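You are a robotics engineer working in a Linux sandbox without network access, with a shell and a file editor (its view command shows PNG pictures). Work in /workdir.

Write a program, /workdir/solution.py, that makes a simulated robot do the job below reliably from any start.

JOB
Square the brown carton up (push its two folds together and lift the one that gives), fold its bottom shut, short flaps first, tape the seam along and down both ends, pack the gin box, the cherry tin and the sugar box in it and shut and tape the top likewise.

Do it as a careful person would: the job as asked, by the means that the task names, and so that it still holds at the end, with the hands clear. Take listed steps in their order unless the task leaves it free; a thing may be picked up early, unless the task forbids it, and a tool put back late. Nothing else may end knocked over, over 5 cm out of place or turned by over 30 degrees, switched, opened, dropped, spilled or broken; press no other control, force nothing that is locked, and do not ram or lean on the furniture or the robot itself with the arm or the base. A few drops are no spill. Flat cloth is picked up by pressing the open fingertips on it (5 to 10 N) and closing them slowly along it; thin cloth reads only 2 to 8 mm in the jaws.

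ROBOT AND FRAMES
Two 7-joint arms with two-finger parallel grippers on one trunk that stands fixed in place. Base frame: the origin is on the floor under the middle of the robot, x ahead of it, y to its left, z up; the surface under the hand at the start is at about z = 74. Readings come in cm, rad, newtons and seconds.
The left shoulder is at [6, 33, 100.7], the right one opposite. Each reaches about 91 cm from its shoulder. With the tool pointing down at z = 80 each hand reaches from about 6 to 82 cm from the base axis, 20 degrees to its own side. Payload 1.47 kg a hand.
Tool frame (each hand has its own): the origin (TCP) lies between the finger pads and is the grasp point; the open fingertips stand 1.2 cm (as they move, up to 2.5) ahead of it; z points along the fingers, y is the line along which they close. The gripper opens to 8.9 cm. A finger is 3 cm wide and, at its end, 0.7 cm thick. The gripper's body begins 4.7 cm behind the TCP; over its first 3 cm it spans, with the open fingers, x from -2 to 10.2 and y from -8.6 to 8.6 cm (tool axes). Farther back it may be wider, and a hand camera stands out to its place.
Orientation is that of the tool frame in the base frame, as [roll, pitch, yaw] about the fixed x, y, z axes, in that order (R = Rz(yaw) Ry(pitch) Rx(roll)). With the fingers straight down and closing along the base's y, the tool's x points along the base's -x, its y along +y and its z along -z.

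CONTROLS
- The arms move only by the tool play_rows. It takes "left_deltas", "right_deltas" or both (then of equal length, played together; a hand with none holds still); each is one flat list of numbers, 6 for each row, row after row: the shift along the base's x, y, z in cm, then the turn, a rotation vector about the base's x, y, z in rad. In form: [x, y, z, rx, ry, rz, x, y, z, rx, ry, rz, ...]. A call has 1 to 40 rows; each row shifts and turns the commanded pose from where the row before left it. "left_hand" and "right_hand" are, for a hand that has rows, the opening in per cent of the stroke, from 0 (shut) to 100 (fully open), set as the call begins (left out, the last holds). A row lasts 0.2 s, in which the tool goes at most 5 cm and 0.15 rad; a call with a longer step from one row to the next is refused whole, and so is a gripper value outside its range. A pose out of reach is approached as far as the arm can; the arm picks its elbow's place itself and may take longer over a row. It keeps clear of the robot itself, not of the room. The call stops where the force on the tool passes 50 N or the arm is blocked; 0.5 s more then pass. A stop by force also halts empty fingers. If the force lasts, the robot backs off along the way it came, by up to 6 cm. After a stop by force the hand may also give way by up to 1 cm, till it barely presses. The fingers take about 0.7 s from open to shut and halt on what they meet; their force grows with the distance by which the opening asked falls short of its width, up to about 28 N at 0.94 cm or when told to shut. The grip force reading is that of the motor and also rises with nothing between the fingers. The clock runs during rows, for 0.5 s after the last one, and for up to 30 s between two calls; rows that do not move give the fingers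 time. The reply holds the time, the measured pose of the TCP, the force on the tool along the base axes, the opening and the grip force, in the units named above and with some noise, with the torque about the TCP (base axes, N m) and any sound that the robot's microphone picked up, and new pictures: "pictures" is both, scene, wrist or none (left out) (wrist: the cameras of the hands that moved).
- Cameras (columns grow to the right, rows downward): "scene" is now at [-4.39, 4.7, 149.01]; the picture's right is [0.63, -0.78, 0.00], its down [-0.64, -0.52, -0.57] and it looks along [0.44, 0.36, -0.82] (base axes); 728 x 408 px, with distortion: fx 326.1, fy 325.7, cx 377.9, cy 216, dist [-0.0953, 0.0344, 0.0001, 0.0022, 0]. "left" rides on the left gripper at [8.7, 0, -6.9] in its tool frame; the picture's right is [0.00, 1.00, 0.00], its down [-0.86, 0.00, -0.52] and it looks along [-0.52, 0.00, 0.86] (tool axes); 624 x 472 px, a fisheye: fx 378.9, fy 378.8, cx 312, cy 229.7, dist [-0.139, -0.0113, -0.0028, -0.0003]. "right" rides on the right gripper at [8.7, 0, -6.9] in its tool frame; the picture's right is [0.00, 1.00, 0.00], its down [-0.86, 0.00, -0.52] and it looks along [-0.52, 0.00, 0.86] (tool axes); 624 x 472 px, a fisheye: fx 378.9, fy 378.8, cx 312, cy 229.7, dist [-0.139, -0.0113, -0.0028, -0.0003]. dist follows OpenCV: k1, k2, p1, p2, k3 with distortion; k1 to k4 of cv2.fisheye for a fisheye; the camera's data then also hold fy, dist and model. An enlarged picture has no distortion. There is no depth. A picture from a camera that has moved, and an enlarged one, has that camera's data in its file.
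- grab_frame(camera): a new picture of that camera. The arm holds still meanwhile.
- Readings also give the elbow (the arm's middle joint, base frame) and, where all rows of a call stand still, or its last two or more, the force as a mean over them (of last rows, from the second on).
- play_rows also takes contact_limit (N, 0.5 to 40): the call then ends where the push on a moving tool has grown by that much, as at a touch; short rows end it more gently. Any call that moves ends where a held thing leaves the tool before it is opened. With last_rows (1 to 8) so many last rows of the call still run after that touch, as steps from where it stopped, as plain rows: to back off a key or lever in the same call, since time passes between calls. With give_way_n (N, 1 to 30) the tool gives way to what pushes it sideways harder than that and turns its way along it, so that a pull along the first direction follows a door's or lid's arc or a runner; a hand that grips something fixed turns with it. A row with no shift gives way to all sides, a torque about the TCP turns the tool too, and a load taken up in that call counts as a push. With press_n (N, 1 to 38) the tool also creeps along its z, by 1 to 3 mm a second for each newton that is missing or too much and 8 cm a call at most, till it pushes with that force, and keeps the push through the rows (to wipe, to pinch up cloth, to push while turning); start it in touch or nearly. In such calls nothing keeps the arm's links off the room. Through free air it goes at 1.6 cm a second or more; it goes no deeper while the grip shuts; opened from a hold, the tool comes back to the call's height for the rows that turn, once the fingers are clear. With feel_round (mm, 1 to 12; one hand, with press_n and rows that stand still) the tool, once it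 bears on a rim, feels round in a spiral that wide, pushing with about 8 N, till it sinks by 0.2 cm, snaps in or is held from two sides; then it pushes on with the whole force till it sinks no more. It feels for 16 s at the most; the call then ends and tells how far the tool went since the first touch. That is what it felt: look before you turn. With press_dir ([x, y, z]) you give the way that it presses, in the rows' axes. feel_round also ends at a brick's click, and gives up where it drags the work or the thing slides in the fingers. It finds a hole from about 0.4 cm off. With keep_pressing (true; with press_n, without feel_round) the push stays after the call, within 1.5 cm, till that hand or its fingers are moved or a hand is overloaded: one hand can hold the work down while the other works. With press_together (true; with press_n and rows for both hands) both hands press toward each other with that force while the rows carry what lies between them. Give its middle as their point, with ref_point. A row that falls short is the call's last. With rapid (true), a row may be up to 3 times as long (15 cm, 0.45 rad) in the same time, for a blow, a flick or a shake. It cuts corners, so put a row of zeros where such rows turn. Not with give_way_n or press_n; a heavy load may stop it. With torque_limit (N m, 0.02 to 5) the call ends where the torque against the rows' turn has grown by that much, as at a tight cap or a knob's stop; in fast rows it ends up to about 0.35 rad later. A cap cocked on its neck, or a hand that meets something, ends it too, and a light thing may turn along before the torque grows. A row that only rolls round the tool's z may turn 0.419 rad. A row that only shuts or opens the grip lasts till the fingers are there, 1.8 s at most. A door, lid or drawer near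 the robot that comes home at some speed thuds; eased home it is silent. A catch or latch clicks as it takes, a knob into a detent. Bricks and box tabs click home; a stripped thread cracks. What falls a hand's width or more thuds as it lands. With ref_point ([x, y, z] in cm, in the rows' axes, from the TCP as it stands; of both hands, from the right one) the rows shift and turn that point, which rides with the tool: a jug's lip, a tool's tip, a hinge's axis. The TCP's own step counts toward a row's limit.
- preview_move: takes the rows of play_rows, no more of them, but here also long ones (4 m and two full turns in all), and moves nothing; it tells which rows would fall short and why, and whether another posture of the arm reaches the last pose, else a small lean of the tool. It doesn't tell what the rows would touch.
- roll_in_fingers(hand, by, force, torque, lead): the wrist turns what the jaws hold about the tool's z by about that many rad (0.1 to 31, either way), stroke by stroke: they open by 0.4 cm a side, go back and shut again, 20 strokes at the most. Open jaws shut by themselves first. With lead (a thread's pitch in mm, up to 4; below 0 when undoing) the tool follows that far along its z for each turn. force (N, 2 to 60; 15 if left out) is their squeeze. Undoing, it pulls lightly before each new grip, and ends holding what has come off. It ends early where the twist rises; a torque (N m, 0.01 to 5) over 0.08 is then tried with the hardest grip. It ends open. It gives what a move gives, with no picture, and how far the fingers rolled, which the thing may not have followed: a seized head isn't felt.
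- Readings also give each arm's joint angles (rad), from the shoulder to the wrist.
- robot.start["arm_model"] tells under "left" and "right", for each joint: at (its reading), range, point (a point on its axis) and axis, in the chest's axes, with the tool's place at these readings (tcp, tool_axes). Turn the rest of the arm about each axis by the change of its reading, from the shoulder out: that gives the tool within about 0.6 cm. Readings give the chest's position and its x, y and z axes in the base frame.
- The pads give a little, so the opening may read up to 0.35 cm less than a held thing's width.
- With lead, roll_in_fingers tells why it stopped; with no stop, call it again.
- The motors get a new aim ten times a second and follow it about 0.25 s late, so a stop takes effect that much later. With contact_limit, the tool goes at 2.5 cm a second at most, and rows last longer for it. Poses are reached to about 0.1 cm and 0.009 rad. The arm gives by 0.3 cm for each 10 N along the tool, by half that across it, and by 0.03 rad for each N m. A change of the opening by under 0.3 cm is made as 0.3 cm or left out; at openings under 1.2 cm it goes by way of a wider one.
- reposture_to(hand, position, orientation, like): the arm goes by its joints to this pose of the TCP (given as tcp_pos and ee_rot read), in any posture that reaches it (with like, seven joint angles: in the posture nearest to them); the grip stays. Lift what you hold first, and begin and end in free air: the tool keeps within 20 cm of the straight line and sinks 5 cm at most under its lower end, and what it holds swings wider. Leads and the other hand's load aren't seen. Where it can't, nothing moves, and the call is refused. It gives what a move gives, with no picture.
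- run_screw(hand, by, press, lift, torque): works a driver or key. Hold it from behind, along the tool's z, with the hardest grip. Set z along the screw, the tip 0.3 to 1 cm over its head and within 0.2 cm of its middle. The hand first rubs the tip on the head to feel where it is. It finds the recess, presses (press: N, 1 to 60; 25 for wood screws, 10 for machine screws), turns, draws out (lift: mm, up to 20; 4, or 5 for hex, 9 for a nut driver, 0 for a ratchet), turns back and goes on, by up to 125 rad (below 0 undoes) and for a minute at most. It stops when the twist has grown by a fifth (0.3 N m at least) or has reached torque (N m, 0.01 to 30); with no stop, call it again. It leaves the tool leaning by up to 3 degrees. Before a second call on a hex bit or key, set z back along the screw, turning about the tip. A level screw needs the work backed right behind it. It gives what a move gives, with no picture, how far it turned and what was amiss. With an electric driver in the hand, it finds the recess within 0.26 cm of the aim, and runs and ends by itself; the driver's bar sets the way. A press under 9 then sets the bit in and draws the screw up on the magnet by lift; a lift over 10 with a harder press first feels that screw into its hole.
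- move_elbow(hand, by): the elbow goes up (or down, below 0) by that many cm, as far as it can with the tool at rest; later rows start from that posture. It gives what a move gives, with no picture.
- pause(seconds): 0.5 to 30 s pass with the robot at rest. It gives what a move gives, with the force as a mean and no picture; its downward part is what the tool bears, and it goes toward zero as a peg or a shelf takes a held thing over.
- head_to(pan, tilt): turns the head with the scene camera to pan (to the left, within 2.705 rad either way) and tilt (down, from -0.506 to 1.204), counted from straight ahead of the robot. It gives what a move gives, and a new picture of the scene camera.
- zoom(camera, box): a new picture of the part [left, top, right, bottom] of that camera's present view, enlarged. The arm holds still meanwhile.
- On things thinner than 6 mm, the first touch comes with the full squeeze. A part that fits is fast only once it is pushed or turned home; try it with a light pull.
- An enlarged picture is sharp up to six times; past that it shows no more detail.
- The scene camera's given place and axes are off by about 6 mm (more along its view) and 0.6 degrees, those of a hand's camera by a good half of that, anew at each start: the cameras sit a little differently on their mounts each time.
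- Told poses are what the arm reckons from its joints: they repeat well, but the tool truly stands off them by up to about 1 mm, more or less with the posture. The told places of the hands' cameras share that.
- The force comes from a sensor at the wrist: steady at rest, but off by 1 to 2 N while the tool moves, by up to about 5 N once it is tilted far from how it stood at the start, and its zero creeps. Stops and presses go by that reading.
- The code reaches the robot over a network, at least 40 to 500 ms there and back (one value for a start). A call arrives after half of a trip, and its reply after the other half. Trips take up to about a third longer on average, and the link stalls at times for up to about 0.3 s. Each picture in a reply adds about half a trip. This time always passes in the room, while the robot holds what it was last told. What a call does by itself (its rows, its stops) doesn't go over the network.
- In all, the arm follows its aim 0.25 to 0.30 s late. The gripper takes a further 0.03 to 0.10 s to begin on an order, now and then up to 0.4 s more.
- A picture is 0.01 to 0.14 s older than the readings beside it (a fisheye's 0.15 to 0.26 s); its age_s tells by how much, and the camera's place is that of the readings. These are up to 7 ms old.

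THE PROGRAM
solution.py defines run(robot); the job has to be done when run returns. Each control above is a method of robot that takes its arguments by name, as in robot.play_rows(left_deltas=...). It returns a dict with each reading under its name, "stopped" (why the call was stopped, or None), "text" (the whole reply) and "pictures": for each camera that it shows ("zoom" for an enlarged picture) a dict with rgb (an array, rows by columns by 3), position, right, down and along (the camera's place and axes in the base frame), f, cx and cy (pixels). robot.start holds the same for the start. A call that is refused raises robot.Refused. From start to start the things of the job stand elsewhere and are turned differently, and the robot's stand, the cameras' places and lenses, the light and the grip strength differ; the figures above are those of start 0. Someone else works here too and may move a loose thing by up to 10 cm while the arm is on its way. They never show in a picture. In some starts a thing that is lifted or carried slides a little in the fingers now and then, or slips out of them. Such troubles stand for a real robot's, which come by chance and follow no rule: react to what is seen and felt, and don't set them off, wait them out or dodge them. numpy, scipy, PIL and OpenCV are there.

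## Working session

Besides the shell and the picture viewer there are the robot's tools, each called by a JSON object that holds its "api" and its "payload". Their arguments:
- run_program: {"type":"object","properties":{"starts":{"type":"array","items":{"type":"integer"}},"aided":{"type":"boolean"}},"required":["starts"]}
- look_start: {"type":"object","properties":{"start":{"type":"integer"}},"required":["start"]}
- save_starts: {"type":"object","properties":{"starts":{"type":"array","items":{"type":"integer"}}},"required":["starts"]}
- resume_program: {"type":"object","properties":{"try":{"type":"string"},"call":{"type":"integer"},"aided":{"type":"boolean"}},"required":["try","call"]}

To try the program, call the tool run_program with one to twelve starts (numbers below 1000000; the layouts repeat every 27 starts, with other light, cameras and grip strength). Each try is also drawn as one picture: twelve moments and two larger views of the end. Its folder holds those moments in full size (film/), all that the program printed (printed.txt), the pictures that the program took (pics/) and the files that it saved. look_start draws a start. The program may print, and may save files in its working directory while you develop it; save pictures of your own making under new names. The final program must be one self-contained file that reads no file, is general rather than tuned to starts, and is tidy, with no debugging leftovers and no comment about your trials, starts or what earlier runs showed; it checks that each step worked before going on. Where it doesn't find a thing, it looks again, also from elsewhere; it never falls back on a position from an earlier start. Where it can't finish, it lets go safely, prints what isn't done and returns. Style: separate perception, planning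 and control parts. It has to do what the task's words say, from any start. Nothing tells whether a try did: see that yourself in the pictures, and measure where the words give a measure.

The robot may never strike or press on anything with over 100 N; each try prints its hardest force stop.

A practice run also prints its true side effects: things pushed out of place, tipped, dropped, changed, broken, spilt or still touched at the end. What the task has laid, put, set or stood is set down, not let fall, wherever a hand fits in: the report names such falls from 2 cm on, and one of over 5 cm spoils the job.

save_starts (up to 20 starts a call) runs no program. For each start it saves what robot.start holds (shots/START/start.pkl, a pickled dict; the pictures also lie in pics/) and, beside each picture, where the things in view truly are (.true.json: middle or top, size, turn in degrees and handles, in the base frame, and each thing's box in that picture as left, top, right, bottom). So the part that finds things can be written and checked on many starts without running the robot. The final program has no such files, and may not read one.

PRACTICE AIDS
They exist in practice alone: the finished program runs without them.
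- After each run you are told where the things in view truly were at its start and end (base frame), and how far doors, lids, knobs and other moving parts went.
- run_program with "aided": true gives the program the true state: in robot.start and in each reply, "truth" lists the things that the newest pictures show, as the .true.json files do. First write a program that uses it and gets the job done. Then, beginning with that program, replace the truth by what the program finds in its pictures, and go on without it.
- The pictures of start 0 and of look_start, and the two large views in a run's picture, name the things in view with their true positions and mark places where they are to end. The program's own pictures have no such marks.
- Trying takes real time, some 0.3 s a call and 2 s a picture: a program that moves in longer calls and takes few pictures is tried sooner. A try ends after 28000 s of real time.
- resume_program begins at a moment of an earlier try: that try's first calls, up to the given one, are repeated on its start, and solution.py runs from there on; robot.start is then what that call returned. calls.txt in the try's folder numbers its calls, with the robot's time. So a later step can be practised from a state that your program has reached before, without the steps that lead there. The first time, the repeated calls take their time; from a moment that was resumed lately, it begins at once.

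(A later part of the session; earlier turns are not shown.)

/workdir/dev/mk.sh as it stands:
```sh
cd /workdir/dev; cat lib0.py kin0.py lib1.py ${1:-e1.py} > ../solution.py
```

```bash
cd /workdir; wc -l src/*; cat src/mk.sh; cat dev/exp_flip.py; ls runs | tail -20
```

```text
   122 src/dbg.py
    10 src/mk.sh
    90 src/p0_base.py
   440 src/p1_see.py
   183 src/p2_arm.py
   496 src/p3_plan.py
   213 src/p4_control.py
   725 src/p5_job.py
  2279 total
# usage: mk.sh [LAST [RUNDIR CK]]
cd /workdir/src; cat p0_base.py p1*.py p2*.py p3*.py p4*.py p5*.py dbg.py > ../solution.py
python3 - "$@" >> ../solution.py <<'PY'
import sys,base64,pickle
a=sys.argv[1:]; print('LAST =',a[0] if a else 99)
if len(a)>1:
    b=open(f'/workdir/runs/{a[1]}/ck{a[2]}.pkl','rb').read(); print('CK =',repr(base64.b64encode(b).decode())); print('resume at call',pickle.loads(b)['n'],file=sys.stderr)
else: print('CK = None')
PY
python3 -m py_compile ../solution.py
def EXP(job):
    global UPTURNED
    keep=UPTURNED; UPTURNED=SHAPES[GUN]
    print('== flip'); job.lay_gun_out(SHAPES[GUN]); UPTURNED=keep; snap(job)
    print('== rescue'); job.achieve(job.return_gun); snap(job)
057_start13
057_start14
057_start16
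057_start2
057_start3
057_start4
057_start5
057_start9
058_start17
058_start18
058_start20
058_start21
058_start22
058_start23
058_start24
058_start26
059_start4
060_start4
061_start18
061_start4
```

```bash
cd /workdir; cat src/p5_job.py
```

```text
# ================================================================ the job

class Job:
    """The steps of the job. Each can be begun anew after a Trouble."""

    def __init__(self, robot):
        self.hands, self.eyes = Hands(robot), Eyes(robot)
        self.shape, self.spot = FLAT, None    # the carton
        self.seen_clearly = None              # its spot as last seen with the arms out of the way
        self.things = {}                      # where the goods and the tape gun lie, or were taken from
        self.packed, self.mirror = [], None   # the goods in the carton, and which way round their pattern lies
        self.gun_home = None                  # where the tape gun has to go back to

    @property
    def room(self):
        return self.hands.room

    # ---- getting about

    def obstacles(self):
        """What an arm has to stay out of when it swings: the low things on the table, and the carton."""
        out = [Bulk(Spot(self.room.front + 45, 0, 0), (50, 200), 6)]
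        if self.spot is not None:
            size = np.abs(self.shape.points).max(0)
            out.append(Bulk(self.spot, size[:2], size[2]))
        return out

    def swing(self, hand, way):
        self.hands.swing(hand, way, self.obstacles())

    def park(self, *hands):
        for hand in hands or HANDS:
            if gap(self.hands.aim[hand], PARK[hand])[0] > 2 and self.hands.holds(hand) != GUN:
                self.swing(hand, [PARK[hand]])

    def choose(self, plan, choices):
        """The first choice whose plan leaves the arms enough room, or else the one that leaves most."""
        margins = []
        for choice in choices:
            margins.append(self.hands.margin(ways_of(plan(choice))))
            if margins[-1] > 3:
                break
        log('choose', np.array(margins))
        return choices[int(np.argmax(margins))]

    def approach(self, plan, choices):
        """Brings the hands to the start of the best plan(choice), for where the carton is then; gives the choice."""
        for _ in range(3):
            choice = self.choose(plan, choices)
            ways = ways_of(plan(choice))
            for hand in HANDS:
                if hand not in ways:
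                    self.park(hand)
            for hand, way in ways.items():
                self.swing(hand, way)
            expected = self.spot
            self.find_carton()
            start = {hand: way[:1] for hand, way in ways_of(plan(choice)).items()}
            off = max(gap(self.hands.aim[hand], way[0])[0] for hand, way in start.items())
            if off < 4 and abs(self.spot.yaw - expected.yaw) < 10:
                if off > 0.6:
                    self.hands.move(start)
                return choice
        raise Trouble('the carton does not stay in its place')

    def withdraw(self):
        """Lets go of the carton and takes the hands clear of it."""
        hands = self.hands
        top = TABLE + max(bulk.top for bulk in self.obstacles())
        for hand in HANDS:
            if not hands.holds(hand) and hands.width(hand) < 1:
                hands.grip(hand, 2)
        hands.move({hand: [relieved(hands.aim[hand], hands.force(hand))] for hand in HANDS})
        with suppress(Trouble):
            hands.ease({hand: [lifted(hands.aim[hand], top + REACHES[hands.holds(hand)])] for hand in HANDS}, 20)
        self.park()

    def let_go(self):
        """Sets down whatever the hands hold and takes them away."""
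        for action in (self.withdraw, self.put_good_back, self.put_gun_back, self.park):
            try:
                action()
            except Trouble as trouble:
                print(f'While letting go: {trouble}.')

    # ---- looking

    def look(self, candidates, reach=11, swing=30):
        """How well each (shape, spot) fits, near that spot, to what the head camera sees."""
        points = np.vstack([spot.world(shape.points) for shape, spot in candidates])
        view = self.eyes.head(block(np.ptp(points, axis=0) + (2 * reach, 2 * reach, 0), (points.min(0) + points.max(0)) / 2))
        return [fit(view, shape, spot, reach, swing, self.hands.balls()) for shape, spot in candidates]

    def look_at_table(self):
        return self.eyes.head(block((66, 100, 6), (self.room.front + 23, self.room.left - 43, TABLE + 3)))

    def find_carton(self):
        """Looks where the carton is. With the arms in the picture, that may serve only to see that it is still there."""
        [match] = self.look([(self.shape, self.spot)])
        check(self, match)
        doubtful = match.hidden > 0.2 or self.spot is self.seen_clearly
        if doubtful and match.kept > 0.85 and (match.hidden > 0.2 or match.spot.distance(self.spot) < 2):
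            return
        if doubtful or match.quality < 0.75:
            self.stand_back()
        else:
            self.spot = match.spot

    def stand_back(self):
        """Takes the hands away, for a clear look at the carton."""
        self.park()
        for reach, swing, needed in ((11, 30, 0.75), (20, 80, 0.6)):
            [match] = self.look([(self.shape, self.spot)], reach, swing)
            check(self, match)
            if match.quality > needed:
                self.spot = self.seen_clearly = match.spot
                return
        self.eyes.turn_head()
        raise Trouble('the carton is not to be seen in the shape that it should have')

    def identify(self, candidates):
        """Takes the carton to have that one of the (shape, spot) candidates which explains the picture best."""
        matches = self.look(candidates)
        best = int(np.argmax([match.cover * (1 + match.quality) for match in matches]))
        log('identify', best, matches[best].spot, np.array([m.quality for m in matches]), np.array([m.cover / matches[best].cover for m in matches]))
        self.shape, near = candidates[best]
        self.spot = matches[best].spot if matches[best].quality > 0.75 else near

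    def confirm(self, after, target):
        """Makes sure that the carton has taken on the shape after, near the target."""
        self.identify([(after, target), (self.shape, self.spot)])
        if self.shape is not after:
            raise Trouble('the carton has stayed as it was')

    def look_round(self):
        """Takes note of things that have been moved."""
        view = self.look_at_table()
        for name, spot in self.things.items():
            match = fit(view, SHAPES[name], spot, 12, 45)
            if match.quality > 0.8 and match.spot.distance(spot) > 1:
                log('MOVED', name, spot, match.spot, match.quality)
                self.things[name] = match.spot

    def views_for(self, name):
        """Views in which to search for a thing: from the head, then from above the likeliest places."""
        self.park()
        yield self.look_at_table()
        hand = 'right' if name == GUN else 'left'
        for spot in (self.things[name], self.spot):
            self.swing(hand, [look_pose([spot.foot], self.room, -90 * SIDES[hand], self.obstacles())])
            self.hands.grip(hand, STROKE)
            yield self.eyes.wrist(hand)

    def find(self, name):
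        """Searches for a thing that is not where it was. A tape gun that lies awkwardly is laid out anew."""
        for view in self.views_for(name):
            match = find_thing(view, name, self.room, 16)
            log('find', name, match.spot, match.quality, match.shape is UPTURNED)
            if match.quality - match.hidden > 0.55:
                self.things[name] = match.spot
                if name == GUN and (match.shape is UPTURNED or not self.can_take_gun()):
                    self.lay_gun_out(match.shape)
                return
        raise Trouble(f'the {name} is not to be seen')

    def sight(self, hand, name):
        """Looks at a thing from the hand that hovers over it. True if it still lies about where it was thought to."""
        expected = self.things[name]
        match = fit(self.eyes.wrist(hand), SHAPES[name], expected, 3, 12)
        log('sight', name, expected, match.spot, match.quality, match.hidden)
        off = match.spot.distance(expected)
        if match.quality < (0.65 if name == GUN else 0.3 + 0.1 * off) or match.hidden > 0.3 or off > 3.5:
            self.find(name)
            return False
        self.things[name] = match.spot
        return off < 1.5

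    def find_all(self):
        """Finds the table, the flat carton, the goods and the tape gun with the head camera."""
        room = self.hands.room = find_room(self.eyes.head())
        self.eyes.front = room.front
        view = self.look_at_table()
        for name in SHAPES:
            match = find_thing(view, name, room)
            if match.quality < 0.55:
                raise Trouble(f'the {name} is not to be seen')
            self.things[name] = match.spot
        near = search(view, FLAT, (room.front - 8, room.back), (room.left - 80, room.left - 10))
        self.spot = fit(view, FLAT, near, 6, 45).spot
        return [('scene', view, name, middle_of(name, spot)) for name, spot in self.things.items()]

    def survey(self):
        """Finds everything, and sets the cameras right by seeing the same things from several sides."""
        self.park()
        self.eyes.fix = dict.fromkeys(self.eyes.fix, np.zeros(6))
        self.eyes.turn_head()
        sightings, first = self.find_all(), dict(self.things)
        for hand, names in (('left', GOODS), ('right', [GUN])):
            for camera_side in (90, -90):
                points = [middle_of(name, first[name]) for name in names]
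                self.swing(hand, [look_pose(points, self.room, camera_side, self.obstacles())])
                self.hands.grip(hand, STROKE)
                view = self.eyes.wrist(hand)
                for name in names:
                    match = fit(view, SHAPES[name], first[name], 5, 10)
                    if match.quality > 0.8:
                        sightings.append((hand, view, name, middle_of(name, match.spot)))
            self.park(hand)
        sightings += self.find_all()
        if any(first[name].distance(spot) > 1 for name, spot in self.things.items()):
            raise Trouble('something was moved while the cameras were being set')
        log('sightings', len(sightings))
        self.eyes.fix = calibrate(sightings)
        self.find_all()
        self.gun_home = self.things[GUN]
        check_all(self)

    # ---- making up the carton

    def slide_flat(self):
        """Slides the flat carton to where the hands have room at its folds."""
        hands = self.hands
        for _ in range(2):
            target = flat_target(self.spot, self.room, bulks(self.things))
            log('flat', self.spot, target)
            if target is self.spot:
                return
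            planned_from = self.spot
            pitch = self.approach(lambda pitch: plan_slide(self.spot, target, pitch), (0, 10, 20))
            if self.spot.distance(planned_from) < 2:
                plan = plan_slide(self.spot, target, pitch)
                hands.move(plan['near'], grip=dict(left=0, right=0))
                hands.ease(plan['down'])
                hands.drag(plan['slide'], 6)
                hands.move(plan['up'])
                self.spot = target
                self.find_carton()
            self.look_round()

    def raise_walls(self, pitch):
        hands, plan = self.hands, plan_square(self.shape, self.spot, pitch)
        hands.move(plan['near'], grip=dict(left=0, right=0))
        hands.ease(plan['down'])
        zero = hands.forces()
        hands.move(plan['push'], step=0.5)
        show(hands, 'push')
        if hands.squeeze(self.spot.across, zero) < 6 * squeezed(self.shape.angle):
            raise Trouble('the folds are not between the hands')
        hands.move(plan['lift'], step=1.0)
        show(hands, 'lift'); truth(hands)
        plan = plan_square(self.shape, self.spot, pitch, hands.press(['right'], -Z, 14, 4.0, zero)['right'])
        show(hands, 'pressed'); truth(hands)
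        hands.move(plan['leave'], step=2.0)
        show(hands, 'leave'); truth(hands)
        hands.move(plan['bend'], step=1.0)
        show(hands, 'bend'); truth(hands)
        if (hands.force('right') - zero['right'])[2] < 5:
            raise Trouble('the fold has slipped from the finger')
        hands.wait(6)
        hands.move(plan['back'], step=2)

    def square(self):
        if self.shape is FLAT:
            self.slide_flat()
        planned_from = self.spot
        pitch = self.approach(lambda pitch: plan_square(self.shape, self.spot, pitch), (0, 6, 12, 18))
        if self.spot.distance(planned_from) > 2:
            raise Trouble('the carton was moved')
        try:
            self.raise_walls(pitch)
            self.confirm(Carton(LYING, OPEN, OPEN), squared_spot(self.shape, self.spot))
        except Trouble:
            self.withdraw()
            self.identify([(shape, self.spot) for shape in [FLAT, *map(Sleeve, range(6, 79, 3))]])
            raise

    def tip(self, after, target):
        """Sets the carton down at the target; tipped a quarter turn forward if after, its shape then, is another."""
        hands = self.hands
        angle, pitches = (0, (0, 12, 24)) if after is self.shape else (90, (60, 70, 50, 42, 34, 26, 78, 18))
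        pitch = self.approach(lambda pitch: plan_tip(self.shape, self.spot, target, pitch, angle), pitches)
        plan = plan_tip(self.shape, self.spot, target, pitch, angle)
        hands.ease(plan['down'], grip=dict(left=CLAMP, right=CLAMP))
        zero = hands.forces()
        hands.move(plan['clamp'], step=0.5)
        show(hands, 'clamp')
        if hands.squeeze(self.spot.across, zero) < 4:
            raise Trouble('the carton is not between the hands')
        try:
            hands.move(plan['turn'], step=2, turn_step=0.1, carrying=True)
            hands.move(plan['lower'], step=0.5)
            show(hands, 'lower')
            if hands.squeeze(target.across, zero) < 3:
                raise Trouble('it has slipped from between the hands')
            hands.move(plan['release'], step=0.6)
            hands.move(plan['up'])
        except Trouble as trouble:
            print(f'While tipping the carton: {trouble}.')
            self.withdraw()
            self.confirm(after, target)
        else:
            self.shape, self.spot = after, target
            self.find_carton()

    def stand_up(self):
        self.look_round()
        self.tip(Carton(CROSSWISE, OPEN, OPEN), folding_target(self.room, bulks(self.things)))

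    def bend_flaps(self, plan_for, dwell, flaps):
        """Both hands bend a pair of flaps at once."""
        hands = self.hands
        plan = plan_for(self.approach(plan_for, (0, 5, 10)))
        hands.ease(plan['down'], grip=dict(left=0, right=0))
        zero = hands.forces()
        hands.ease(plan['bend'], 25, step=0.9)
        show(hands, 'bent'); truth(hands)
        if min(hands.force(hand)[2] - zero[hand][2] for hand in HANDS) < 1.5:
            raise Trouble('a flap was missed')
< truncated lines 319-405 >
...lies so that the hand can take it up for work."""
        gun, home = self.things[GUN], self.gun_home
        plan = plan_gun(gun, self.room)
        return (abs(wrap(gun.yaw)) < 45 and gun.y > home.y - 7 and self.hands.margin(ways_of(plan)) > 0
                and clearance(hand_points(plan['down']['right'][0], 5.5), self.obstacles()[1:]) > 0.5)

    def lay_gun_out(self, shape):
        """Lays the tape gun, which has the shape where it lies, right side up with its nose away from the robot."""
        hands, gun = self.hands, self.things[GUN]
        target = gun_layout(self.gun_home, self.room)
        choice = self.choose(lambda choice: plan_lay_out(gun, shape is UPTURNED, target, *choice),
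                             [(camera, turns) for turns in (0, 1, -1) for camera in (0, 180)])
        plan = plan_lay_out(gun, shape is UPTURNED, target, *choice)
        self.swing('right', ways_of(plan)['right'])
        hands.move(plan['over'], grip=dict(right=STROKE))
        match = fit(self.eyes.wrist('right'), shape, gun, 2, 8)
        log('lay out', gun, match.spot, match.quality, match.hidden, target, choice)
        plan_for = partial(plan_lay_out, match.spot if match.quality > 0.6 else gun, shape is UPTURNED, target, *choice)
        plan = plan_for()
        hands.move(plan['near'], grip=dict(right=4.5), rest=2)
        hands.ease(plan['down'], 5)
        if abs(hands.grip('right', 0) - GRIPS[GUN]) > 0.3:
            hands.grip('right', 4.5)
            raise Trouble('the handle is not between the fingers')
        hands.grip('right', GRIPS[GUN] - 0.55)
        hands.move(plan['lift'], step=1.5, carrying=True)
        log('grip', hands.reply['right_gripper_force']); show(hands, 'hangs'); snap(self)
        hands.move(plan['turn'], step=1.5, turn_step=0.08, rest=4, carrying=True)
        show(hands, 'turned'); snap(self)
        hands.move(plan['touch'], contact_limit=3, carrying=True)
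        show(hands, 'touch'); snap(self)
        plan = plan_for(hands.aim['right'][0][2] - TABLE + 0.3)
        hands.move(plan['lay'], step=1.2, carrying=True)
        show(hands, 'lies'); snap(self)
        hands.grip('right', 5.5)
        hands.move(plan['up'])
        self.things[GUN] = target

    def take_gun(self):
        """Takes the tape gun up; gives its seat in the hand."""
        hands = self.hands
        for _ in range(4):
            taking = ways_of(plan_gun(self.things[GUN], self.room))['right'][1:]
            whole = taking + ways_of(plan_tape(self.shape, self.spot))['right']
            self.swing('right', whole if hands.margin(dict(right=whole)) > 0 else taking)
            hands.grip('right', 5.5)
            if self.sight('right', GUN):
                break
        else:
            raise Trouble('the tape gun does not stay in its place')
        plan = plan_gun(self.things[GUN], self.room)
        hands.move(plan['near'])
        hands.ease(plan['down'], 5, slack=1.0)
        hands.press(['right'], -Z, 4, 1.6)
        if abs(hands.grip('right', 0) - GRIPS[GUN]) > 0.3:
            hands.grip('right', 5.5)
            raise Trouble('the handle is not between the fingers')
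        hands.note('right', GUN)
        seat = self.gun_seat()
        hands.move(plan['up'], step=2.5)
        return seat

    def carry_gun(self, way):
        """Takes the gun to the start of the way: straight there, unless the arm needs another posture for the way."""
        if self.hands.can_follow('right', way):
            self.hands.move(dict(right=way[:1]), step=2.5, turn_step=0.1)
        else:
            log('The gun has to swing', self.hands.joints('right'))
            self.swing('right', way)

    def ready_gun(self):
        """Brings the gun beside the carton; gives the force read in free air, with it slanted and upright."""
        weights, plan = [], plan_tape(self.shape, self.spot)
        self.carry_gun(ways_of(plan)['right'])
        for stage in ('slanted', 'upright'):
            self.hands.move(plan[stage], step=2.5, turn_step=0.1, rest=3)
            weights.append((self.hands.aim['right'][1] @ GRASP_AXES.T, self.hands.force('right')))
        log('weights', weights[0][1], weights[1][1], self.hands.joints('right')); slip(self.hands)
        return weights

    def tape(self):
        """Holds the long flaps shut and lays a strip up the far wall, along the seam and down the near wall."""
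        hands = self.hands
        self.put_gun_back()
        self.stand_back()
        if hands.margin(ways_of(plan_tape(self.shape, self.spot))) < -2:
            self.tip(self.shape, self.taping_place())
            self.stand_back()
        seat = self.take_gun()
        roller = Roller(hands, self.ready_gun())
        pitch = self.approach(lambda pitch: plan_hold(self.shape, self.spot, pitch), (18, 26, 10))
        hold, plan = plan_hold(self.shape, self.spot, pitch), plan_tape(self.shape, self.spot)
        track = seam_track(self.shape, self.spot)
        hands.grip('left', 6)
        zero = hands.forces()
        hands.ease(hold['down'], 25)
        hands.ease(hold['shut'], 25, grip=dict(left=4))
        hands.press(['left'], -Z, 12, 1.0, zero)
        show(hands, 'held'); truth(hands)
        hands.move(plan['above'], step=2)
        slide = self.gun_seat() - seat
        log('seat', seat, slide)
        if not hands.holds('right') or np.hypot(slide[0] / 1.5, slide[2]) > 0.9:
            raise Trouble('the tape gun has slid in the fingers')
        hands.ease(plan['enter'], 4)
        if not roller.feel(track['far_wall'][:1]):
            raise Trouble('the roller does not meet the carton')
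        hands.heard('rip')
        roller.feel(track['far_wall'][1:])
        roller.climb(track['far_edge'])
        begun = hands.heard('rip')
        roller.feel(track['start'])
        self.shape = self.shape.with_flaps(SHUT)
        hands.move(hold['lift'], step=1.0, grip=dict(left=4.6))
        hands.move(hold['aside'], step=1.5, grip=dict(left=0))
        hands.press(['left'], -Z, 10, 3.0)
        show(hands, 'aside'); truth(hands); slip(hands)
        roller.feel(track['seam'])
        roller.run(track['near_edge'])
        roller.feel(track['near_wall'])
        slip(hands)
        cut = hands.heard('snap') or any(roller.run([mark]) or hands.heard('snap') for mark in track['cut'])
        hands.move(plan['leave'], step=2)
        hands.move(hold['up'])
        if not (begun and cut):
            raise Trouble('the tape was not cut' if begun else 'the tape did not take on the far wall')
        self.check_tape()

    def check_tape(self):
        self.stand_back()
        if min(taped_share(self.eyes.head(self.spot.world(self.shape.points * 1.2)), self.shape, self.spot)) < 0.7:
            raise Trouble('the strip is not all there')

    def put_gun_back(self):
        """Lays the gun down in its place, if the hand holds it. It may hang lower than it was grasped."""
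        hands = self.hands
        if not hands.holds('right'):
            return
        self.things[GUN] = self.gun_home
        plan = plan_gun(self.gun_home, self.room)
        hands.move(plan_tape(self.shape, self.spot)['slanted'], step=2.5, turn_step=0.1)
        self.carry_gun(ways_of(plan)['right'])
        hands.move(plan['over'], step=2.5)
        slip(hands)
        if hands.move(plan['down'], contact_limit=8):
            hands.press(['right'], -Z, 4, 2)
        show(hands, 'laid')
        hands.grip('right', 5.5)
        hands.note('right', None)
        hands.move({'right': plan['over']['right'][1:]})

    def return_gun(self):
        """Lays the gun where it was taken from; takes it up again if it has come to lie elsewhere."""
        self.put_gun_back()
        self.sight('right', GUN)
        gun, home = self.things[GUN], self.gun_home
        if gun.distance(home) > 3 or abs(wrap(gun.yaw - home.yaw)) > 15:
            self.take_gun()
            raise Trouble('the tape gun is not back in its place')

    # ---- packing

    def tip_on_end(self):
        self.look_round()
        target = packing_target(self.room, bulks(self.things))
        self.tip(Carton(ON_END, OPEN, SHUT), Spot(max(target.x, 48), target.y, 0))

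    def tip_upright(self):
        self.tip(Carton(LENGTHWISE, OPEN, SHUT), packing_target(self.room, bulks(self.things)))

    def around(self, name):
        """All that stands round a good."""
        others = {other: spot for other, spot in self.things.items() if other != name}
        return bulks(others) + fixtures(self.room) + self.obstacles()[1:]

    def choose_grasp(self, name, spot, needed):
        """A way to take a good up at the spot that leaves the hand and the arm the needed room, if there is one."""
        for grasp in grasps(name, spot, self.around(name), needed)[:6]:
            if self.hands.margin(ways_of(plan_pick(name, grasp))) > 0.6 + needed:
                return grasp

    def choose_drag(self, name):
        """Which good to slide where, for the hand to get at the named one."""
        spot = self.things[name]
        for target in drag_targets(name, spot, self.room, self.around(name)):
            if self.choose_grasp(name, target, 1.5):
                return name, target
        for other in sorted(set(self.things) - {name, GUN}, key=lambda other: spot.distance(self.things[other])):
            start = self.things[other]
            for target in drag_targets(other, start, self.room, self.around(other)):
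                if target.distance(spot) > start.distance(spot) + 7:
                    return other, target
        raise Trouble(f'there is no getting at the {name}')

    def drag(self, name, target):
        hands = self.hands
        log('drag', name, self.things[name], target)
        slants = [(lean, pitch) for lean in (10, 22) for pitch in (10, 22, 34, 44)]
        slant = self.choose(lambda slant: plan_drag(name, self.things[name], target, *slant), slants)
        plan = plan_drag(name, self.things[name], target, *slant)
        self.swing('left', ways_of(plan)['left'])
        hands.move(plan['over'], grip=dict(left=STROKE))
        if self.sight('left', name):
            plan = plan_drag(name, self.things[name], target, *slant)
            hands.move(plan['near'], grip=dict(left=0), rest=3)
            hands.ease(plan['down'], 5, slack=1.0)
            hands.drag(plan['slide'], 6)
            self.things[name] = target
            hands.move(plan['up'])

    def pick(self, name):
        """Takes a good up, after making room for the hand if need be."""
        hands, opening = self.hands, GOODS[name][1] + 1.5
        for _ in range(8):
            grasp = self.choose_grasp(name, self.things[name], 0.4)
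            log('grasp', name, grasp)
            if grasp is None:
                self.drag(*self.choose_drag(name))
                continue
            plan = plan_pick(name, grasp)
            self.swing('left', ways_of(plan)['left'])
            hands.move(plan['over'], grip=dict(left=opening))
            if self.sight('left', name):
                break
            if self.in_carton(name):
                return
        else:
            raise Trouble(f'the {name} could not be got at')
        seen = self.things[name]
        self.things[name] = Spot(seen.x, seen.y, grasp.yaw + wrap(seen.yaw - grasp.yaw, SHAPES[name].period))
        plan = plan_pick(name, self.things[name])
        hands.move(plan['near'])
        hands.ease(plan['down'], 5)
        if abs(hands.grip('left', 0) - GRIPS[name]) > 0.5:
            hands.grip('left', opening)
            raise Trouble(f'the {name} is not between the fingers')
        hands.note('left', name)
        hands.move(plan['up'])
        show(hands, 'picked'); in_hand(self, name)

    def put_good_back(self):
        hands, name = self.hands, self.hands.holds('left')
        if name is None:
            return
        plan = plan_pick(name, self.things[name])
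        self.swing('left', ways_of(plan)['left'])
        hands.move(plan['over'])
        hands.move(plan['down'], contact_limit=4)
        hands.grip('left', GOODS[name][1] + 1.5)
        hands.note('left', None)
        hands.move(plan['up'])

    def place(self, name):
        hands = self.hands
        self.approach(lambda _: plan_place(name, self.spot, self.mirror), [None])
        in_hand(self, name)
        plan = plan_place(name, self.spot, self.mirror)
        hands.move(plan['near'])
        hands.ease(plan['down'], 5, slack=1.5)
        show(hands, 'down')
        if not hands.holds('left'):
            raise Trouble(f'the {name} has slipped out')
        hands.grip('left', GOODS[name][1] + 0.6)
        hands.note('left', None)
        hands.move(plan['up'], step=2)
        self.things[name] = slot(name, self.spot, self.mirror)
        share = share_seen(self.eyes.wrist('left'), name, self.things[name], FLOOR)
        log('seen', share); goods(self)
        if share < 0.2:
            self.find(name)

    def pack(self, name):
        self.put_good_back()
        self.stand_back()
        if self.mirror is None:
            self.mirror = max(MIRRORS, key=lambda mirror: min(
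                self.hands.margin(ways_of(plan_place(good, self.spot, mirror))) for good in SLOTS))
        if not self.in_carton(name):
            self.pick(name)
        if self.hands.holds('left'):
            self.place(name)
        if not self.in_carton(name):
            raise Trouble(f'the {name} is not in the carton')
        del self.things[name]
        self.packed.append(name)

    def in_carton(self, name):
        return np.all(np.abs(self.spot.local(self.things[name].foot)[:2]) < (LONG, SHORT))

    def steps(self):
        """The parts of the job in their order, each with its steps."""
        return [
            ('finding the things', [self.survey]),
            ('squaring the carton up', [self.square]),
            ('folding its bottom shut', [self.stand_up, self.fold_short_flaps, self.turn_for_taping, self.fold_long_flaps]),
            ('taping its bottom', [self.tape, self.return_gun]),
            ('turning it over', [self.tip_on_end, self.tip_upright]),
            *[(f'packing the {name}', [partial(self.pack, name)]) for name in SLOTS],
            ('folding its top shut', [self.turn_for_folding, self.fold_short_flaps, self.turn_for_taping,
                                      partial(self.fold_long_flap, 'right'), partial(self.fold_long_flap, 'left')]),
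            ('taping its top', [self.tape, self.return_gun]),
            ('taking the hands away', [self.park]),
        ]

    def achieve(self, step):
        """Does a step, and begins it anew if it runs into trouble."""
        for attempt in range(1, TRIES + 1):
            try:
                if attempt > 1:
                    self.withdraw()
                return step()
            except Trouble as trouble:
                if attempt == TRIES:
                    raise
                print(f'Beginning a step anew: {trouble}.')
                troubled(self)


TRIES = 7
```

```bash
cd /workdir; sed -n 315,408p src/p5_job.py; grep -n "def plan_lay_out" -B22 -A45 src/p3_plan.py
```

```text
        hands.ease(plan['bend'], 25, step=0.9)
        show(hands, 'bent'); truth(hands)
        if min(hands.force(hand)[2] - zero[hand][2] for hand in HANDS) < 1.5:
            raise Trouble('a flap was missed')
        hands.wait(dwell)
        hands.move(plan['back'], step=1.5)
        hands.move(plan['up'])
        self.shape = self.shape.with_flaps(flaps)

    def fold_short_flaps(self):
        """Bends them well past level, as far as the goods allow, since they spring back."""
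        deepest = 112 if self.packed else 130
        self.bend_flaps(lambda pitch: plan_short_flaps(self.shape, self.spot, pitch, deepest), 4, SHORTS_FOLDED)

    def fold_long_flaps(self):
        self.bend_flaps(lambda pitch: plan_long_flaps(self.shape, self.spot, pitch), 0.5, FOLDED)

    def fold_long_flap(self, hand):
        """Folds one long flap of the full carton; under the first, the other hand holds the short flaps down."""
        hands, first = self.hands, hand == 'right'
        self.stand_back()

        def plan_for(pitch):
            plan = plan_long_flap(self.shape, self.spot, hand, pitch)
            return {**plan, 'pin': ways_of(plan_pin(self.shape, self.spot))} if first else plan
        pitch = self.approach(plan_for, (12, 20, 4))
        pin = plan_pin(self.shape, self.spot)
        if first:
            hands.move(pin['near'], grip=dict(left=STROKE))
            hands.ease(pin['down'], 15)
            show(hands, 'pinned')
        hands.ease(plan_for(pitch)['down'], grip={hand: 0})
        zero = hands.forces()
        plan = plan_long_flap(self.shape, self.spot, hand, pitch, hands.press([hand], -Z, 11, 1.4)[hand] - 0.2)
        hands.ease(plan['bend'], 16, step=0.8)
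        show(hands, 'bent'); truth(hands)
        if hands.force(hand)[2] - zero[hand][2] < 1.5:
            raise Trouble('a flap was missed')
        hands.wait(2)
        hands.move(plan['back'], step=1.5)
        hands.move(plan['up'])
        if first:
            hands.move(pin['up'])
        self.shape = self.shape.with_flaps(ONE_LONG_FOLDED if first else FOLDED)

    def turn(self, stance, target):
        """Turns the carton a quarter round by a long flap, into the stance."""
        hands = self.hands
        if self.shape.stance is not stance:
            self.shape = Carton(stance, self.shape.flaps, self.shape.other_flaps)
            self.spot = Spot(self.spot.x, self.spot.y, self.spot.yaw - 90)
        pitch = self.approach(lambda pitch: plan_turn(self.shape, self.spot, target, pitch), (0, 12, 24))
        plan = plan_turn(self.shape, self.spot, target, pitch)
        hands.grip('right', 4)
        hands.ease(plan['down'])
        if not 0.15 < hands.grip('right', 0) < 0.8:
            raise Trouble('the flap is not between the fingers')
        self.spot = self.spot.toward(target, 0.5)
        hands.move(plan['turn'], step=1.5, turn_step=0.1, carrying=True)
        show(hands, 'turned')
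        hands.grip('right', 3)
        hands.move(plan['up'])
        self.spot = target
        self.find_carton()
        if self.spot.distance(target) > 3 or abs(self.spot.yaw - target.yaw) > 10:
            raise Trouble('the carton has not turned with the hand')

    def taping_place(self):
        self.look_round()
        shut = Carton(LENGTHWISE, SHUT, self.shape.other_flaps)

        def plan_for(spot):
            return {**plan_tape(shut, spot), 'hold': ways_of(plan_hold(shut, spot, 18))}
        return self.choose(plan_for, tape_targets(self.room, self.things))

    def turn_for_taping(self):
        self.turn(LENGTHWISE, self.taping_place())

    def turn_for_folding(self):
        self.turn(CROSSWISE, folding_target(self.room, bulks(self.things)))

    # ---- taping

    def gun_seat(self):
        """How far off its planned place in the hand the tape gun is seen."""
        place, tool = self.hands.pose('right')
        axes = tool @ GRASP_AXES.T
        return hub_offset(self.eyes.wrist('right'), place - axes @ GRASP, axes)

    def can_take_gun(self):
        """Whether the tape gun lies so that the hand can take it up for work."""
        gun, home = self.things[GUN], self.gun_home
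        plan = plan_gun(gun, self.room)
        return (abs(wrap(gun.yaw)) < 45 and gun.y > home.y - 7 and self.hands.margin(ways_of(plan)) > 0
316-                near_edge=[mark(0.6 - end, 0, 105, 50, 5), mark(-0.15 - end, 0.6, 110, 50, 4.5),
317-                           mark(-0.1 - end, 0.75, 135, 50, 4.5), mark(-0.6 - end, 0.4, 180, 50, 0), mark(-0.3 - end, 1.2, 180, 50, 0)],
318-                near_wall=[mark(-end, depth, 180, 50, 5) for depth in (1.2, 2.4, 3.7, tail)],
319-                cut=[mark(-end, tail - 0.2, 180, lean, 3.2) for lean in (45, 42, 39, 36, 33)]
320-                + [mark(-end, 4.4, 180, lean, 4.3) for lean in (42, 37, 32, 28)])
321-
322-
323-def plan_gun(gun, room):
324-    """The right hand takes the tape gun up, or lays it down."""
325-    def stage(*heights):
326-        axes = np.column_stack([gun.along, gun.across, Z]) @ GRASP_AXES
327-        return dict(right=[(gun.world(GRASP + Z * (2.9 + height)), axes) for height in heights])
328-    high = shifted(stage(22)['right'][0], X * min(0, room.back - 20 - gun.world(GRASP)[0]))
329-    return dict(over=dict(right=[high] + stage(10)['right']), near=stage(6), down=stage(0.7),
330-                up=dict(right=stage(3, 10)['right'] + [high]))
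331-
332-
333-def gun_layout(home, room):
334-    """A place near the tape gun's own from where the hand can reach out to its nose."""
335-    return Spot(min(home.x, max(room.front + 2, 48), room.back - 33), home.y - 1, home.yaw / 2)
336-
337-
338:def plan_lay_out(gun, upturned, target, camera, turns, length=28.0):
339-    """The right hand lifts the tape gun by the end of its handle, so that it swings down to hang by that length.
340-    It turns it, sets its nose on the table and draws it back till it lies right side up at the target."""
341-    end, nose = gun.world((-3.5, 0, 3.3)), target.world((0.85 * length - 3.5, 0, length))
342-    high = np.array([min(end[0], 64), end[1], TABLE + length + 5])
343-    slant = np.interp(end[0], (55, 72), (0, 35)) * cos(gun.yaw)
344-    spin = wrap(target.yaw + 180 * upturned - gun.yaw) + 360 * turns
345-
346-    def pose(place, share=0.0, pitch=55):
347-        first = turn(gun.across, slant * (share - 1)) @ frame(-Z, heading(gun.yaw + camera))
348-        return place, turn(target.across, -pitch * share) @ turn(Z, spin * share) @ first
349-    stages = dict(over=[pose(at_height(high, TABLE + 23)), backed(pose(end), 10)], near=[backed(pose(end), 5)],
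350-                  down=[pose(end)], lift=[pose(high)],
351-                  turn=[pose(high + (at_height(nose, high[2]) - high) * share, share) for share in np.linspace(0, 1, 7)[1:]],
352-                  touch=[pose(nose - Z * 8, 1)],
353-                  lay=[pose(target.world((0.85 * length * (1 - sin(a)) - 3.5, 0, length * cos(a) + 3.4 * sin(a) ** 4)),
354-                            1, np.interp(a, (30, 90), (55, 5))) for a in range(10, 91, 10)],
355-                  up=[pose(target.world((-3.5, 0, 14)), 1, 5)])
356-    return {name: dict(right=way) for name, way in stages.items()}
357-
358-
359-def plan_tape(shape, spot):
360-    """The right hand carries the tape gun over the carton, from beside it and back to there."""
361-    track = seam_track(shape, spot)
362-    first, last, aside = track['far_wall'][0], track['cut'][2], spot.across * -15
363-    beside = first.point - first.normal * 3 + aside + Z * 12
364-    stages = dict(slanted=[gun_pose(beside, track['near_wall'][0].axes)], upright=[gun_pose(beside, first.axes)],
365-                  above=[first.hovering(2, Z * 8)], enter=[first.hovering(1.5, Z * 4), first.hovering(1.0)],
366-                  tape=[mark.hovering(0) for mark in (track['start'][0], *track['seam'][::3], track['near_wall'][-1], last)],
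367-                  leave=[last.hovering(2.5), last.hovering(2.5, Z * 11), last.hovering(-10, aside + Z * 12)])
368-    return {name: dict(right=way) for name, way in stages.items()}
369-
370-
371-def hand_at_gun(gun):
372-    return Bulk(Spot(*gun.world((-3, 0, 0))[:2], gun.yaw), (12, 6.5), 30)
373-
374-
375-def tape_targets(room, things):
376-    """Places for taping, the likeliest first: far from the robot the seam has to point at the right shoulder's side."""
377-    obstacles = bulks(things) + [hand_at_gun(things[GUN])]
378-    x = max(room.front + 11.5, min(50, room.back - 20))
379-    y, yaw = np.interp(x, (42, 54, 62), (10, 4, -4)), (51 - x) * 1.2
380-    targets = [Spot(x, y + dy, yaw + swing) for dy in (0, -3, 3, -6, 6, 9, 12) for swing in (0, -8, 8)]
381-    return [t for t in targets if clearance(t.world(footprint(LONG, SHORT)), obstacles) > 3] or targets
382-
383-
```

```bash
cd /workdir; cat src/p0_base.py; cat src/p4_control.py
```

```text
"""Make up a flat carton, tape its bottom, pack three goods in it, and tape its top.

Parts: geometry, perception (pictures to poses), planning (poses and arm postures),
control (moves and touches) and the job's steps. Lengths in cm, forces in N, base frame.
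"""
import re
from contextlib import suppress
from dataclasses import dataclass
from functools import partial
from itertools import cycle

import cv2
import numpy as np
from scipy import ndimage, optimize
from scipy.spatial.transform import Rotation

# ================================================================ geometry

X, Y, Z = np.eye(3)
HANDS = ('left', 'right')
TABLE = 74.0


class Trouble(Exception):
    """A step cannot be carried out, or did not work."""


def unit(v):
    v = np.asarray(v, float)
    return v / np.linalg.norm(v)


def cos(degrees):
    return np.cos(np.radians(degrees))


def sin(degrees):
    return np.sin(np.radians(degrees))


def turn(axis, degrees):
    return Rotation.from_rotvec(unit(axis) * np.radians(degrees)).as_matrix()


def rotvec(matrix):
    return Rotation.from_matrix(matrix).as_rotvec()


def heading(degrees):
    return np.array([cos(degrees), sin(degrees), 0.0])


def bearing(v):
    return float(np.degrees(np.arctan2(v[1], v[0])))


def wrap(degrees, period=360.0):
    return (degrees + period / 2) % period - period / 2


def at_height(p, z):
    return np.array([p[0], p[1], z])


def frame(z, x):
    """Tool axes with the fingers along z and the camera's side toward x."""
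    z = unit(z)
    x = unit(np.asarray(x, float) - z * np.dot(x, z))
    return np.column_stack([x, np.cross(z, x), z])


def shifted(pose, by):
    return pose[0] + by, pose[1]


def backed(pose, by):
    """The pose drawn back along its fingers."""
    return shifted(pose, -pose[1][:, 2] * by)


def between(a, b, share):
    spin = Rotation.from_rotvec(rotvec(b[1] @ a[1].T) * share).as_matrix()
    return a[0] + (b[0] - a[0]) * share, spin @ a[1]


def gap(a, b):
    """Distance (cm) and angle (rad) between two poses."""
    return np.linalg.norm(b[0] - a[0]), np.linalg.norm(rotvec(b[1] @ a[1].T))


# ================================================================ control

class Hands:
    """Moves the two hands and keeps track of the poses that they are told to hold."""

    def __init__(self, robot):
        self.robot, self.reply = robot, robot.start
        self.arms = {hand: Arm(robot.start, hand) for hand in HANDS}
        self.aim = {hand: self.pose(hand) for hand in HANDS}
        self.room = Room(front=20.0, left=max(45.0, self.pose('left')[0][1] + 10.5), leaflet=Spot(62, 15, 0))
        self.held, self.sounds = dict.fromkeys(HANDS), ''

    def pose(self, hand):
        return (np.array(self.reply[hand + '_tcp_pos'], float),
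                Rotation.from_euler('xyz', self.reply[hand + '_ee_rot']).as_matrix())

    def force(self, hand):
        return np.array(self.reply[hand + '_wrist_force'], float)

    def forces(self):
        return {hand: self.force(hand) for hand in HANDS}

    def squeeze(self, across, zero):
        """The lesser of the forces with which the two hands push toward each other."""
        return min((self.force(hand) - zero[hand]) @ across * SIDES[hand] for hand in HANDS)

    def width(self, hand):
        return self.reply[hand + '_gripper_width']

    def joints(self, hand):
        return np.array(self.reply[hand + '_joint angles'], float)

    def balls(self, hands=HANDS, wider=1.0):
        """Balls that hold the arms as they stand."""
        groups = [group for hand in hands for group in self.arms[hand].balls(self.joints(hand)[None])]
        return Balls(np.vstack([centres[0] for centres, _ in groups]), np.hstack([radii for _, radii in groups]) + wider)

    def note(self, hand, name):
        """Notes what the hand holds from now on."""
        self.held[hand], self.arms[hand].load = name, GUN_LOAD if name == GUN else LIGHT_LOAD

    def holds(self, hand):
        """The name of what the hand holds, unless that has slipped out."""
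        if self.held[hand] and abs(self.width(hand) - GRIPS[self.held[hand]]) > 0.7:
            self.note(hand, None)
        return self.held[hand]

    def heard(self, sound):
        """Whether the sound came since this was last asked."""
        sounds, self.sounds = self.sounds, ''
        return sound in sounds

    def call(self, control, **arguments):
        try:
            self.reply = getattr(self.robot, control)(**arguments)
        except self.robot.Refused as refusal:
            raise Trouble(f'a move was refused: {refusal}')
        self.sounds += ' '.join(line for line in self.reply['text'].split('\n') if 'heard' in line)

    def wait(self, seconds):
        self.call('pause', seconds=seconds)

    def rows(self, ways, step, turn_step):
        """Cuts the ways into rows, as many for one hand as for the other; and gives the leg that each row is in."""
        now, rows, legs = dict(self.aim), {hand: [] for hand in ways}, []
        for leg, poses in enumerate(zip(*ways.values())):
            deltas = {hand: np.r_[pose[0] - now[hand][0], rotvec(pose[1] @ now[hand][1].T)]
                      for hand, pose in zip(ways, poses)}
            count = max(max(np.linalg.norm(d[:3]) / step, np.linalg.norm(d[3:]) / turn_step) for d in deltas.values())
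            count = max(1, int(np.ceil(count - 1e-6)))
            legs += [leg] * count
            for hand, pose in zip(ways, poses):
                rows[hand] += [deltas[hand] / count] * count
                now[hand] = pose
        return rows, legs

    def move(self, ways, step=3.0, turn_step=0.14, rest=0, grip=None, carrying=False, **options):
        """The hands go through their lists of poses in step. False if a touch ended the move."""
        for hand, way in ways.items():
            if self.arms[hand].would_touch(self.joints(hand), [self.aim[hand]] + way, self.room):
                raise Trouble(f'the {hand} arm has no room for its next move')
        rows, legs = self.rows(ways, step, turn_step)
        rows = {hand: np.array(r + [np.zeros(6)] * rest) for hand, r in rows.items()}
        for hand, width in (grip or {}).items():
            options[hand + '_hand'] = float(np.clip(width / STROKE * 100, 0, 100))
        for first in range(0, len(legs) + rest, 40):
            part = {hand + '_deltas': r[first:first + 40].ravel().round(5).tolist() for hand, r in rows.items()}
            self.call('play_rows', **part, **options)
            stopped = self.reply['stopped'] or ('out of reach' if 'commanded pose' in self.reply['text'] else None)
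            if not stopped:
                continue
            self.aim = {hand: self.pose(hand) for hand in HANDS}
            log('STOP', self.reply['stopped'] or self.reply['text'][-400:]); show(self, 'at')
            if 'as much as was asked' in stopped:
                return False
            parted = re.search(r'row (\d+) \((\w+) hand\): the held thing left', stopped)
            if not parted or carrying or self.held[parted[2]]:
                raise Trouble(f'a move did not get to its end: {stopped}')
            # The fingers have only parted from card that they were pressing on.
            leg = legs[min(first + int(parted[1]), len(legs)) - 1]
            return self.move({hand: way[leg:] for hand, way in ways.items()}, step, turn_step, rest, **options)
        self.aim.update({hand: way[-1] for hand, way in ways.items()})
        return True

    def ease(self, ways, limit=8, slack=0.5, **options):
        """Goes slowly, and no further than to something that is in the way; that may lie slack from the end."""
        if not self.move(ways, contact_limit=limit, **options):
            if max(gap(self.aim[hand], way[-1])[0] for hand, way in ways.items()) > slack:
                raise Trouble('something is in the way of a hand')

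    def grip(self, hand, width):
        """Opens or shuts the fingers where they are; gives the opening that they reach."""
        self.move({hand: [self.aim[hand]]}, grip={hand: width}, rest=4)
        return self.width(hand)

    def press(self, hands, way, force, reach, zero=None):
        """Steps along the way till each hand pushes with the force; gives how far each went."""
        zero, gone = zero or self.forces(), dict.fromkeys(hands, 0.0)
        while True:
            missing = {hand: force + (self.force(hand) - zero[hand]) @ way for hand in hands}
            steps = {hand: min(lack / 28, 0.3) if lack > 1.5 else 0.0 for hand, lack in missing.items()}
            if not any(steps.values()):
                return gone
            gone = {hand: gone[hand] + steps[hand] for hand in hands}
            if max(gone.values()) > reach:
                raise Trouble('there was nothing to press on')
            self.move({hand: [shifted(self.aim[hand], way * steps[hand])] for hand in hands})

    def drag(self, ways, force):
        """Presses down with the force and goes along the level ways."""
        zero = self.forces()
        for poses in zip(*ways.values()):
            self.press(ways, -Z, force, 2.0, zero)
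            self.move({hand: [(at_height(place, self.aim[hand][0][2]), tool)]
                       for hand, (place, tool) in zip(ways, poses)}, step=1.2)
            show(self, 'drag')

    def margin(self, ways):
        """The least free room (cm) that the arms have on the ways, each in its best posture."""
        return min(self.arms[hand].best_posture(way, self.room)[0] for hand, way in ways.items())

    def can_follow(self, hand, way):
        """Whether the arm, as it stands, can follow the way in straight lines."""
        rows = self.rows({hand: way}, np.inf, np.inf)[0][hand]
        return 'every row is in reach' in self.robot.preview_move(**{hand + '_deltas': np.ravel(rows).tolist()})['text']

    def reposture(self, hand, pose, posture):
        """Goes by the joints to the pose, in the posture; if the robot finds no way to that, in one of its choice."""
        goal = dict(hand=hand, position=pose[0].tolist(), orientation=Rotation.from_matrix(pose[1]).as_euler('xyz').tolist())
        try:
            self.call('reposture_to', like=posture.tolist(), **goal)
        except Trouble:
            log('The posture was refused', hand, self.joints(hand), posture)
            self.call('reposture_to', **goal)
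        self.aim[hand] = self.pose(hand)
        if self.reply['stopped']:
            raise Trouble(f'a move did not get to its end: {self.reply["stopped"]}')

    def swing(self, hand, way, obstacles):
        """Goes by the joints to the way's first pose, in a posture from which the whole way can be followed."""
        other = self.balls([h for h in HANDS if h != hand], -2)
        route = plan_route(self.arms[hand], self.aim[hand], self.joints(hand), way, self.room, obstacles + [other], STOPS[hand])
        for swing in route:
            swung(hand, swing.margin, swing.posture, len(route))
            if swing.margin < -3:
                raise Trouble(f'the {hand} arm has no posture for its next move')
            if gap(swing.start, self.aim[hand])[0] > 0.3:
                self.move({hand: [swing.start]}, step=4)
            self.reposture(hand, swing.end, swing.posture)
        if gap(self.aim[hand], way[0])[0] > 0.3:
            self.move({hand: way[:1]}, step=4)


class Roller:
    """Rolls the tape gun along marks with their forces, and learns from these how far off the roller is."""

    def __init__(self, hands, weights):
        self.hands, self.error = hands, np.zeros(3)
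        self.weights = weights    # (the gun's axes, the force read in free air) for two leans

    def force(self, axes):
        (first, first_force), (last, last_force) = self.weights
        share = (axes[2, 1] - first[2, 1]) / (last[2, 1] - first[2, 1])
        return self.hands.force('right') - first_force - (last_force - first_force) * share

    def run(self, marks, rest=0):
        self.hands.move(dict(right=[mark.pressing(self.error) for mark in marks]), step=0.8, turn_step=0.06, rest=rest)
        rolled(self, marks[-1])

    def feel(self, marks):
        """Stops at each mark till the roller presses as it should. False if it never did at one of them."""
        return all([any(self.adjust(mark) for _ in range(8)) for mark in marks])

    def adjust(self, mark):
        self.run([mark], rest=3)
        force = self.force(mark.axes)
        lack = mark.force - force @ mark.normal
        on_edge = abs(force @ np.cross(mark.normal, mark.axes[:, 2])) > 3
        off = 0.4 if on_edge else -0.7 * lack * (mark.normal @ gun_give(mark.axes) @ mark.normal)
        self.error = np.clip(self.error + mark.normal * off, -1.8, 1.8)
        return not on_edge and -0.4 * mark.force < lack < 0.15 * mark.force

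    def climb(self, marks):
        """Goes up round an edge; there the direction of the force tells how high the roller is."""
        for mark in marks:
            for _ in range(4):
                self.run([mark], rest=3)
                force = self.force(mark.axes)
                too_high = ROLLER_RADIUS * (unit(force) - mark.normal)[2] if np.linalg.norm(force) > 2.5 else 0.4
                self.error[2] -= 0.7 * too_high
                if abs(too_high) < 0.25:
                    break
```

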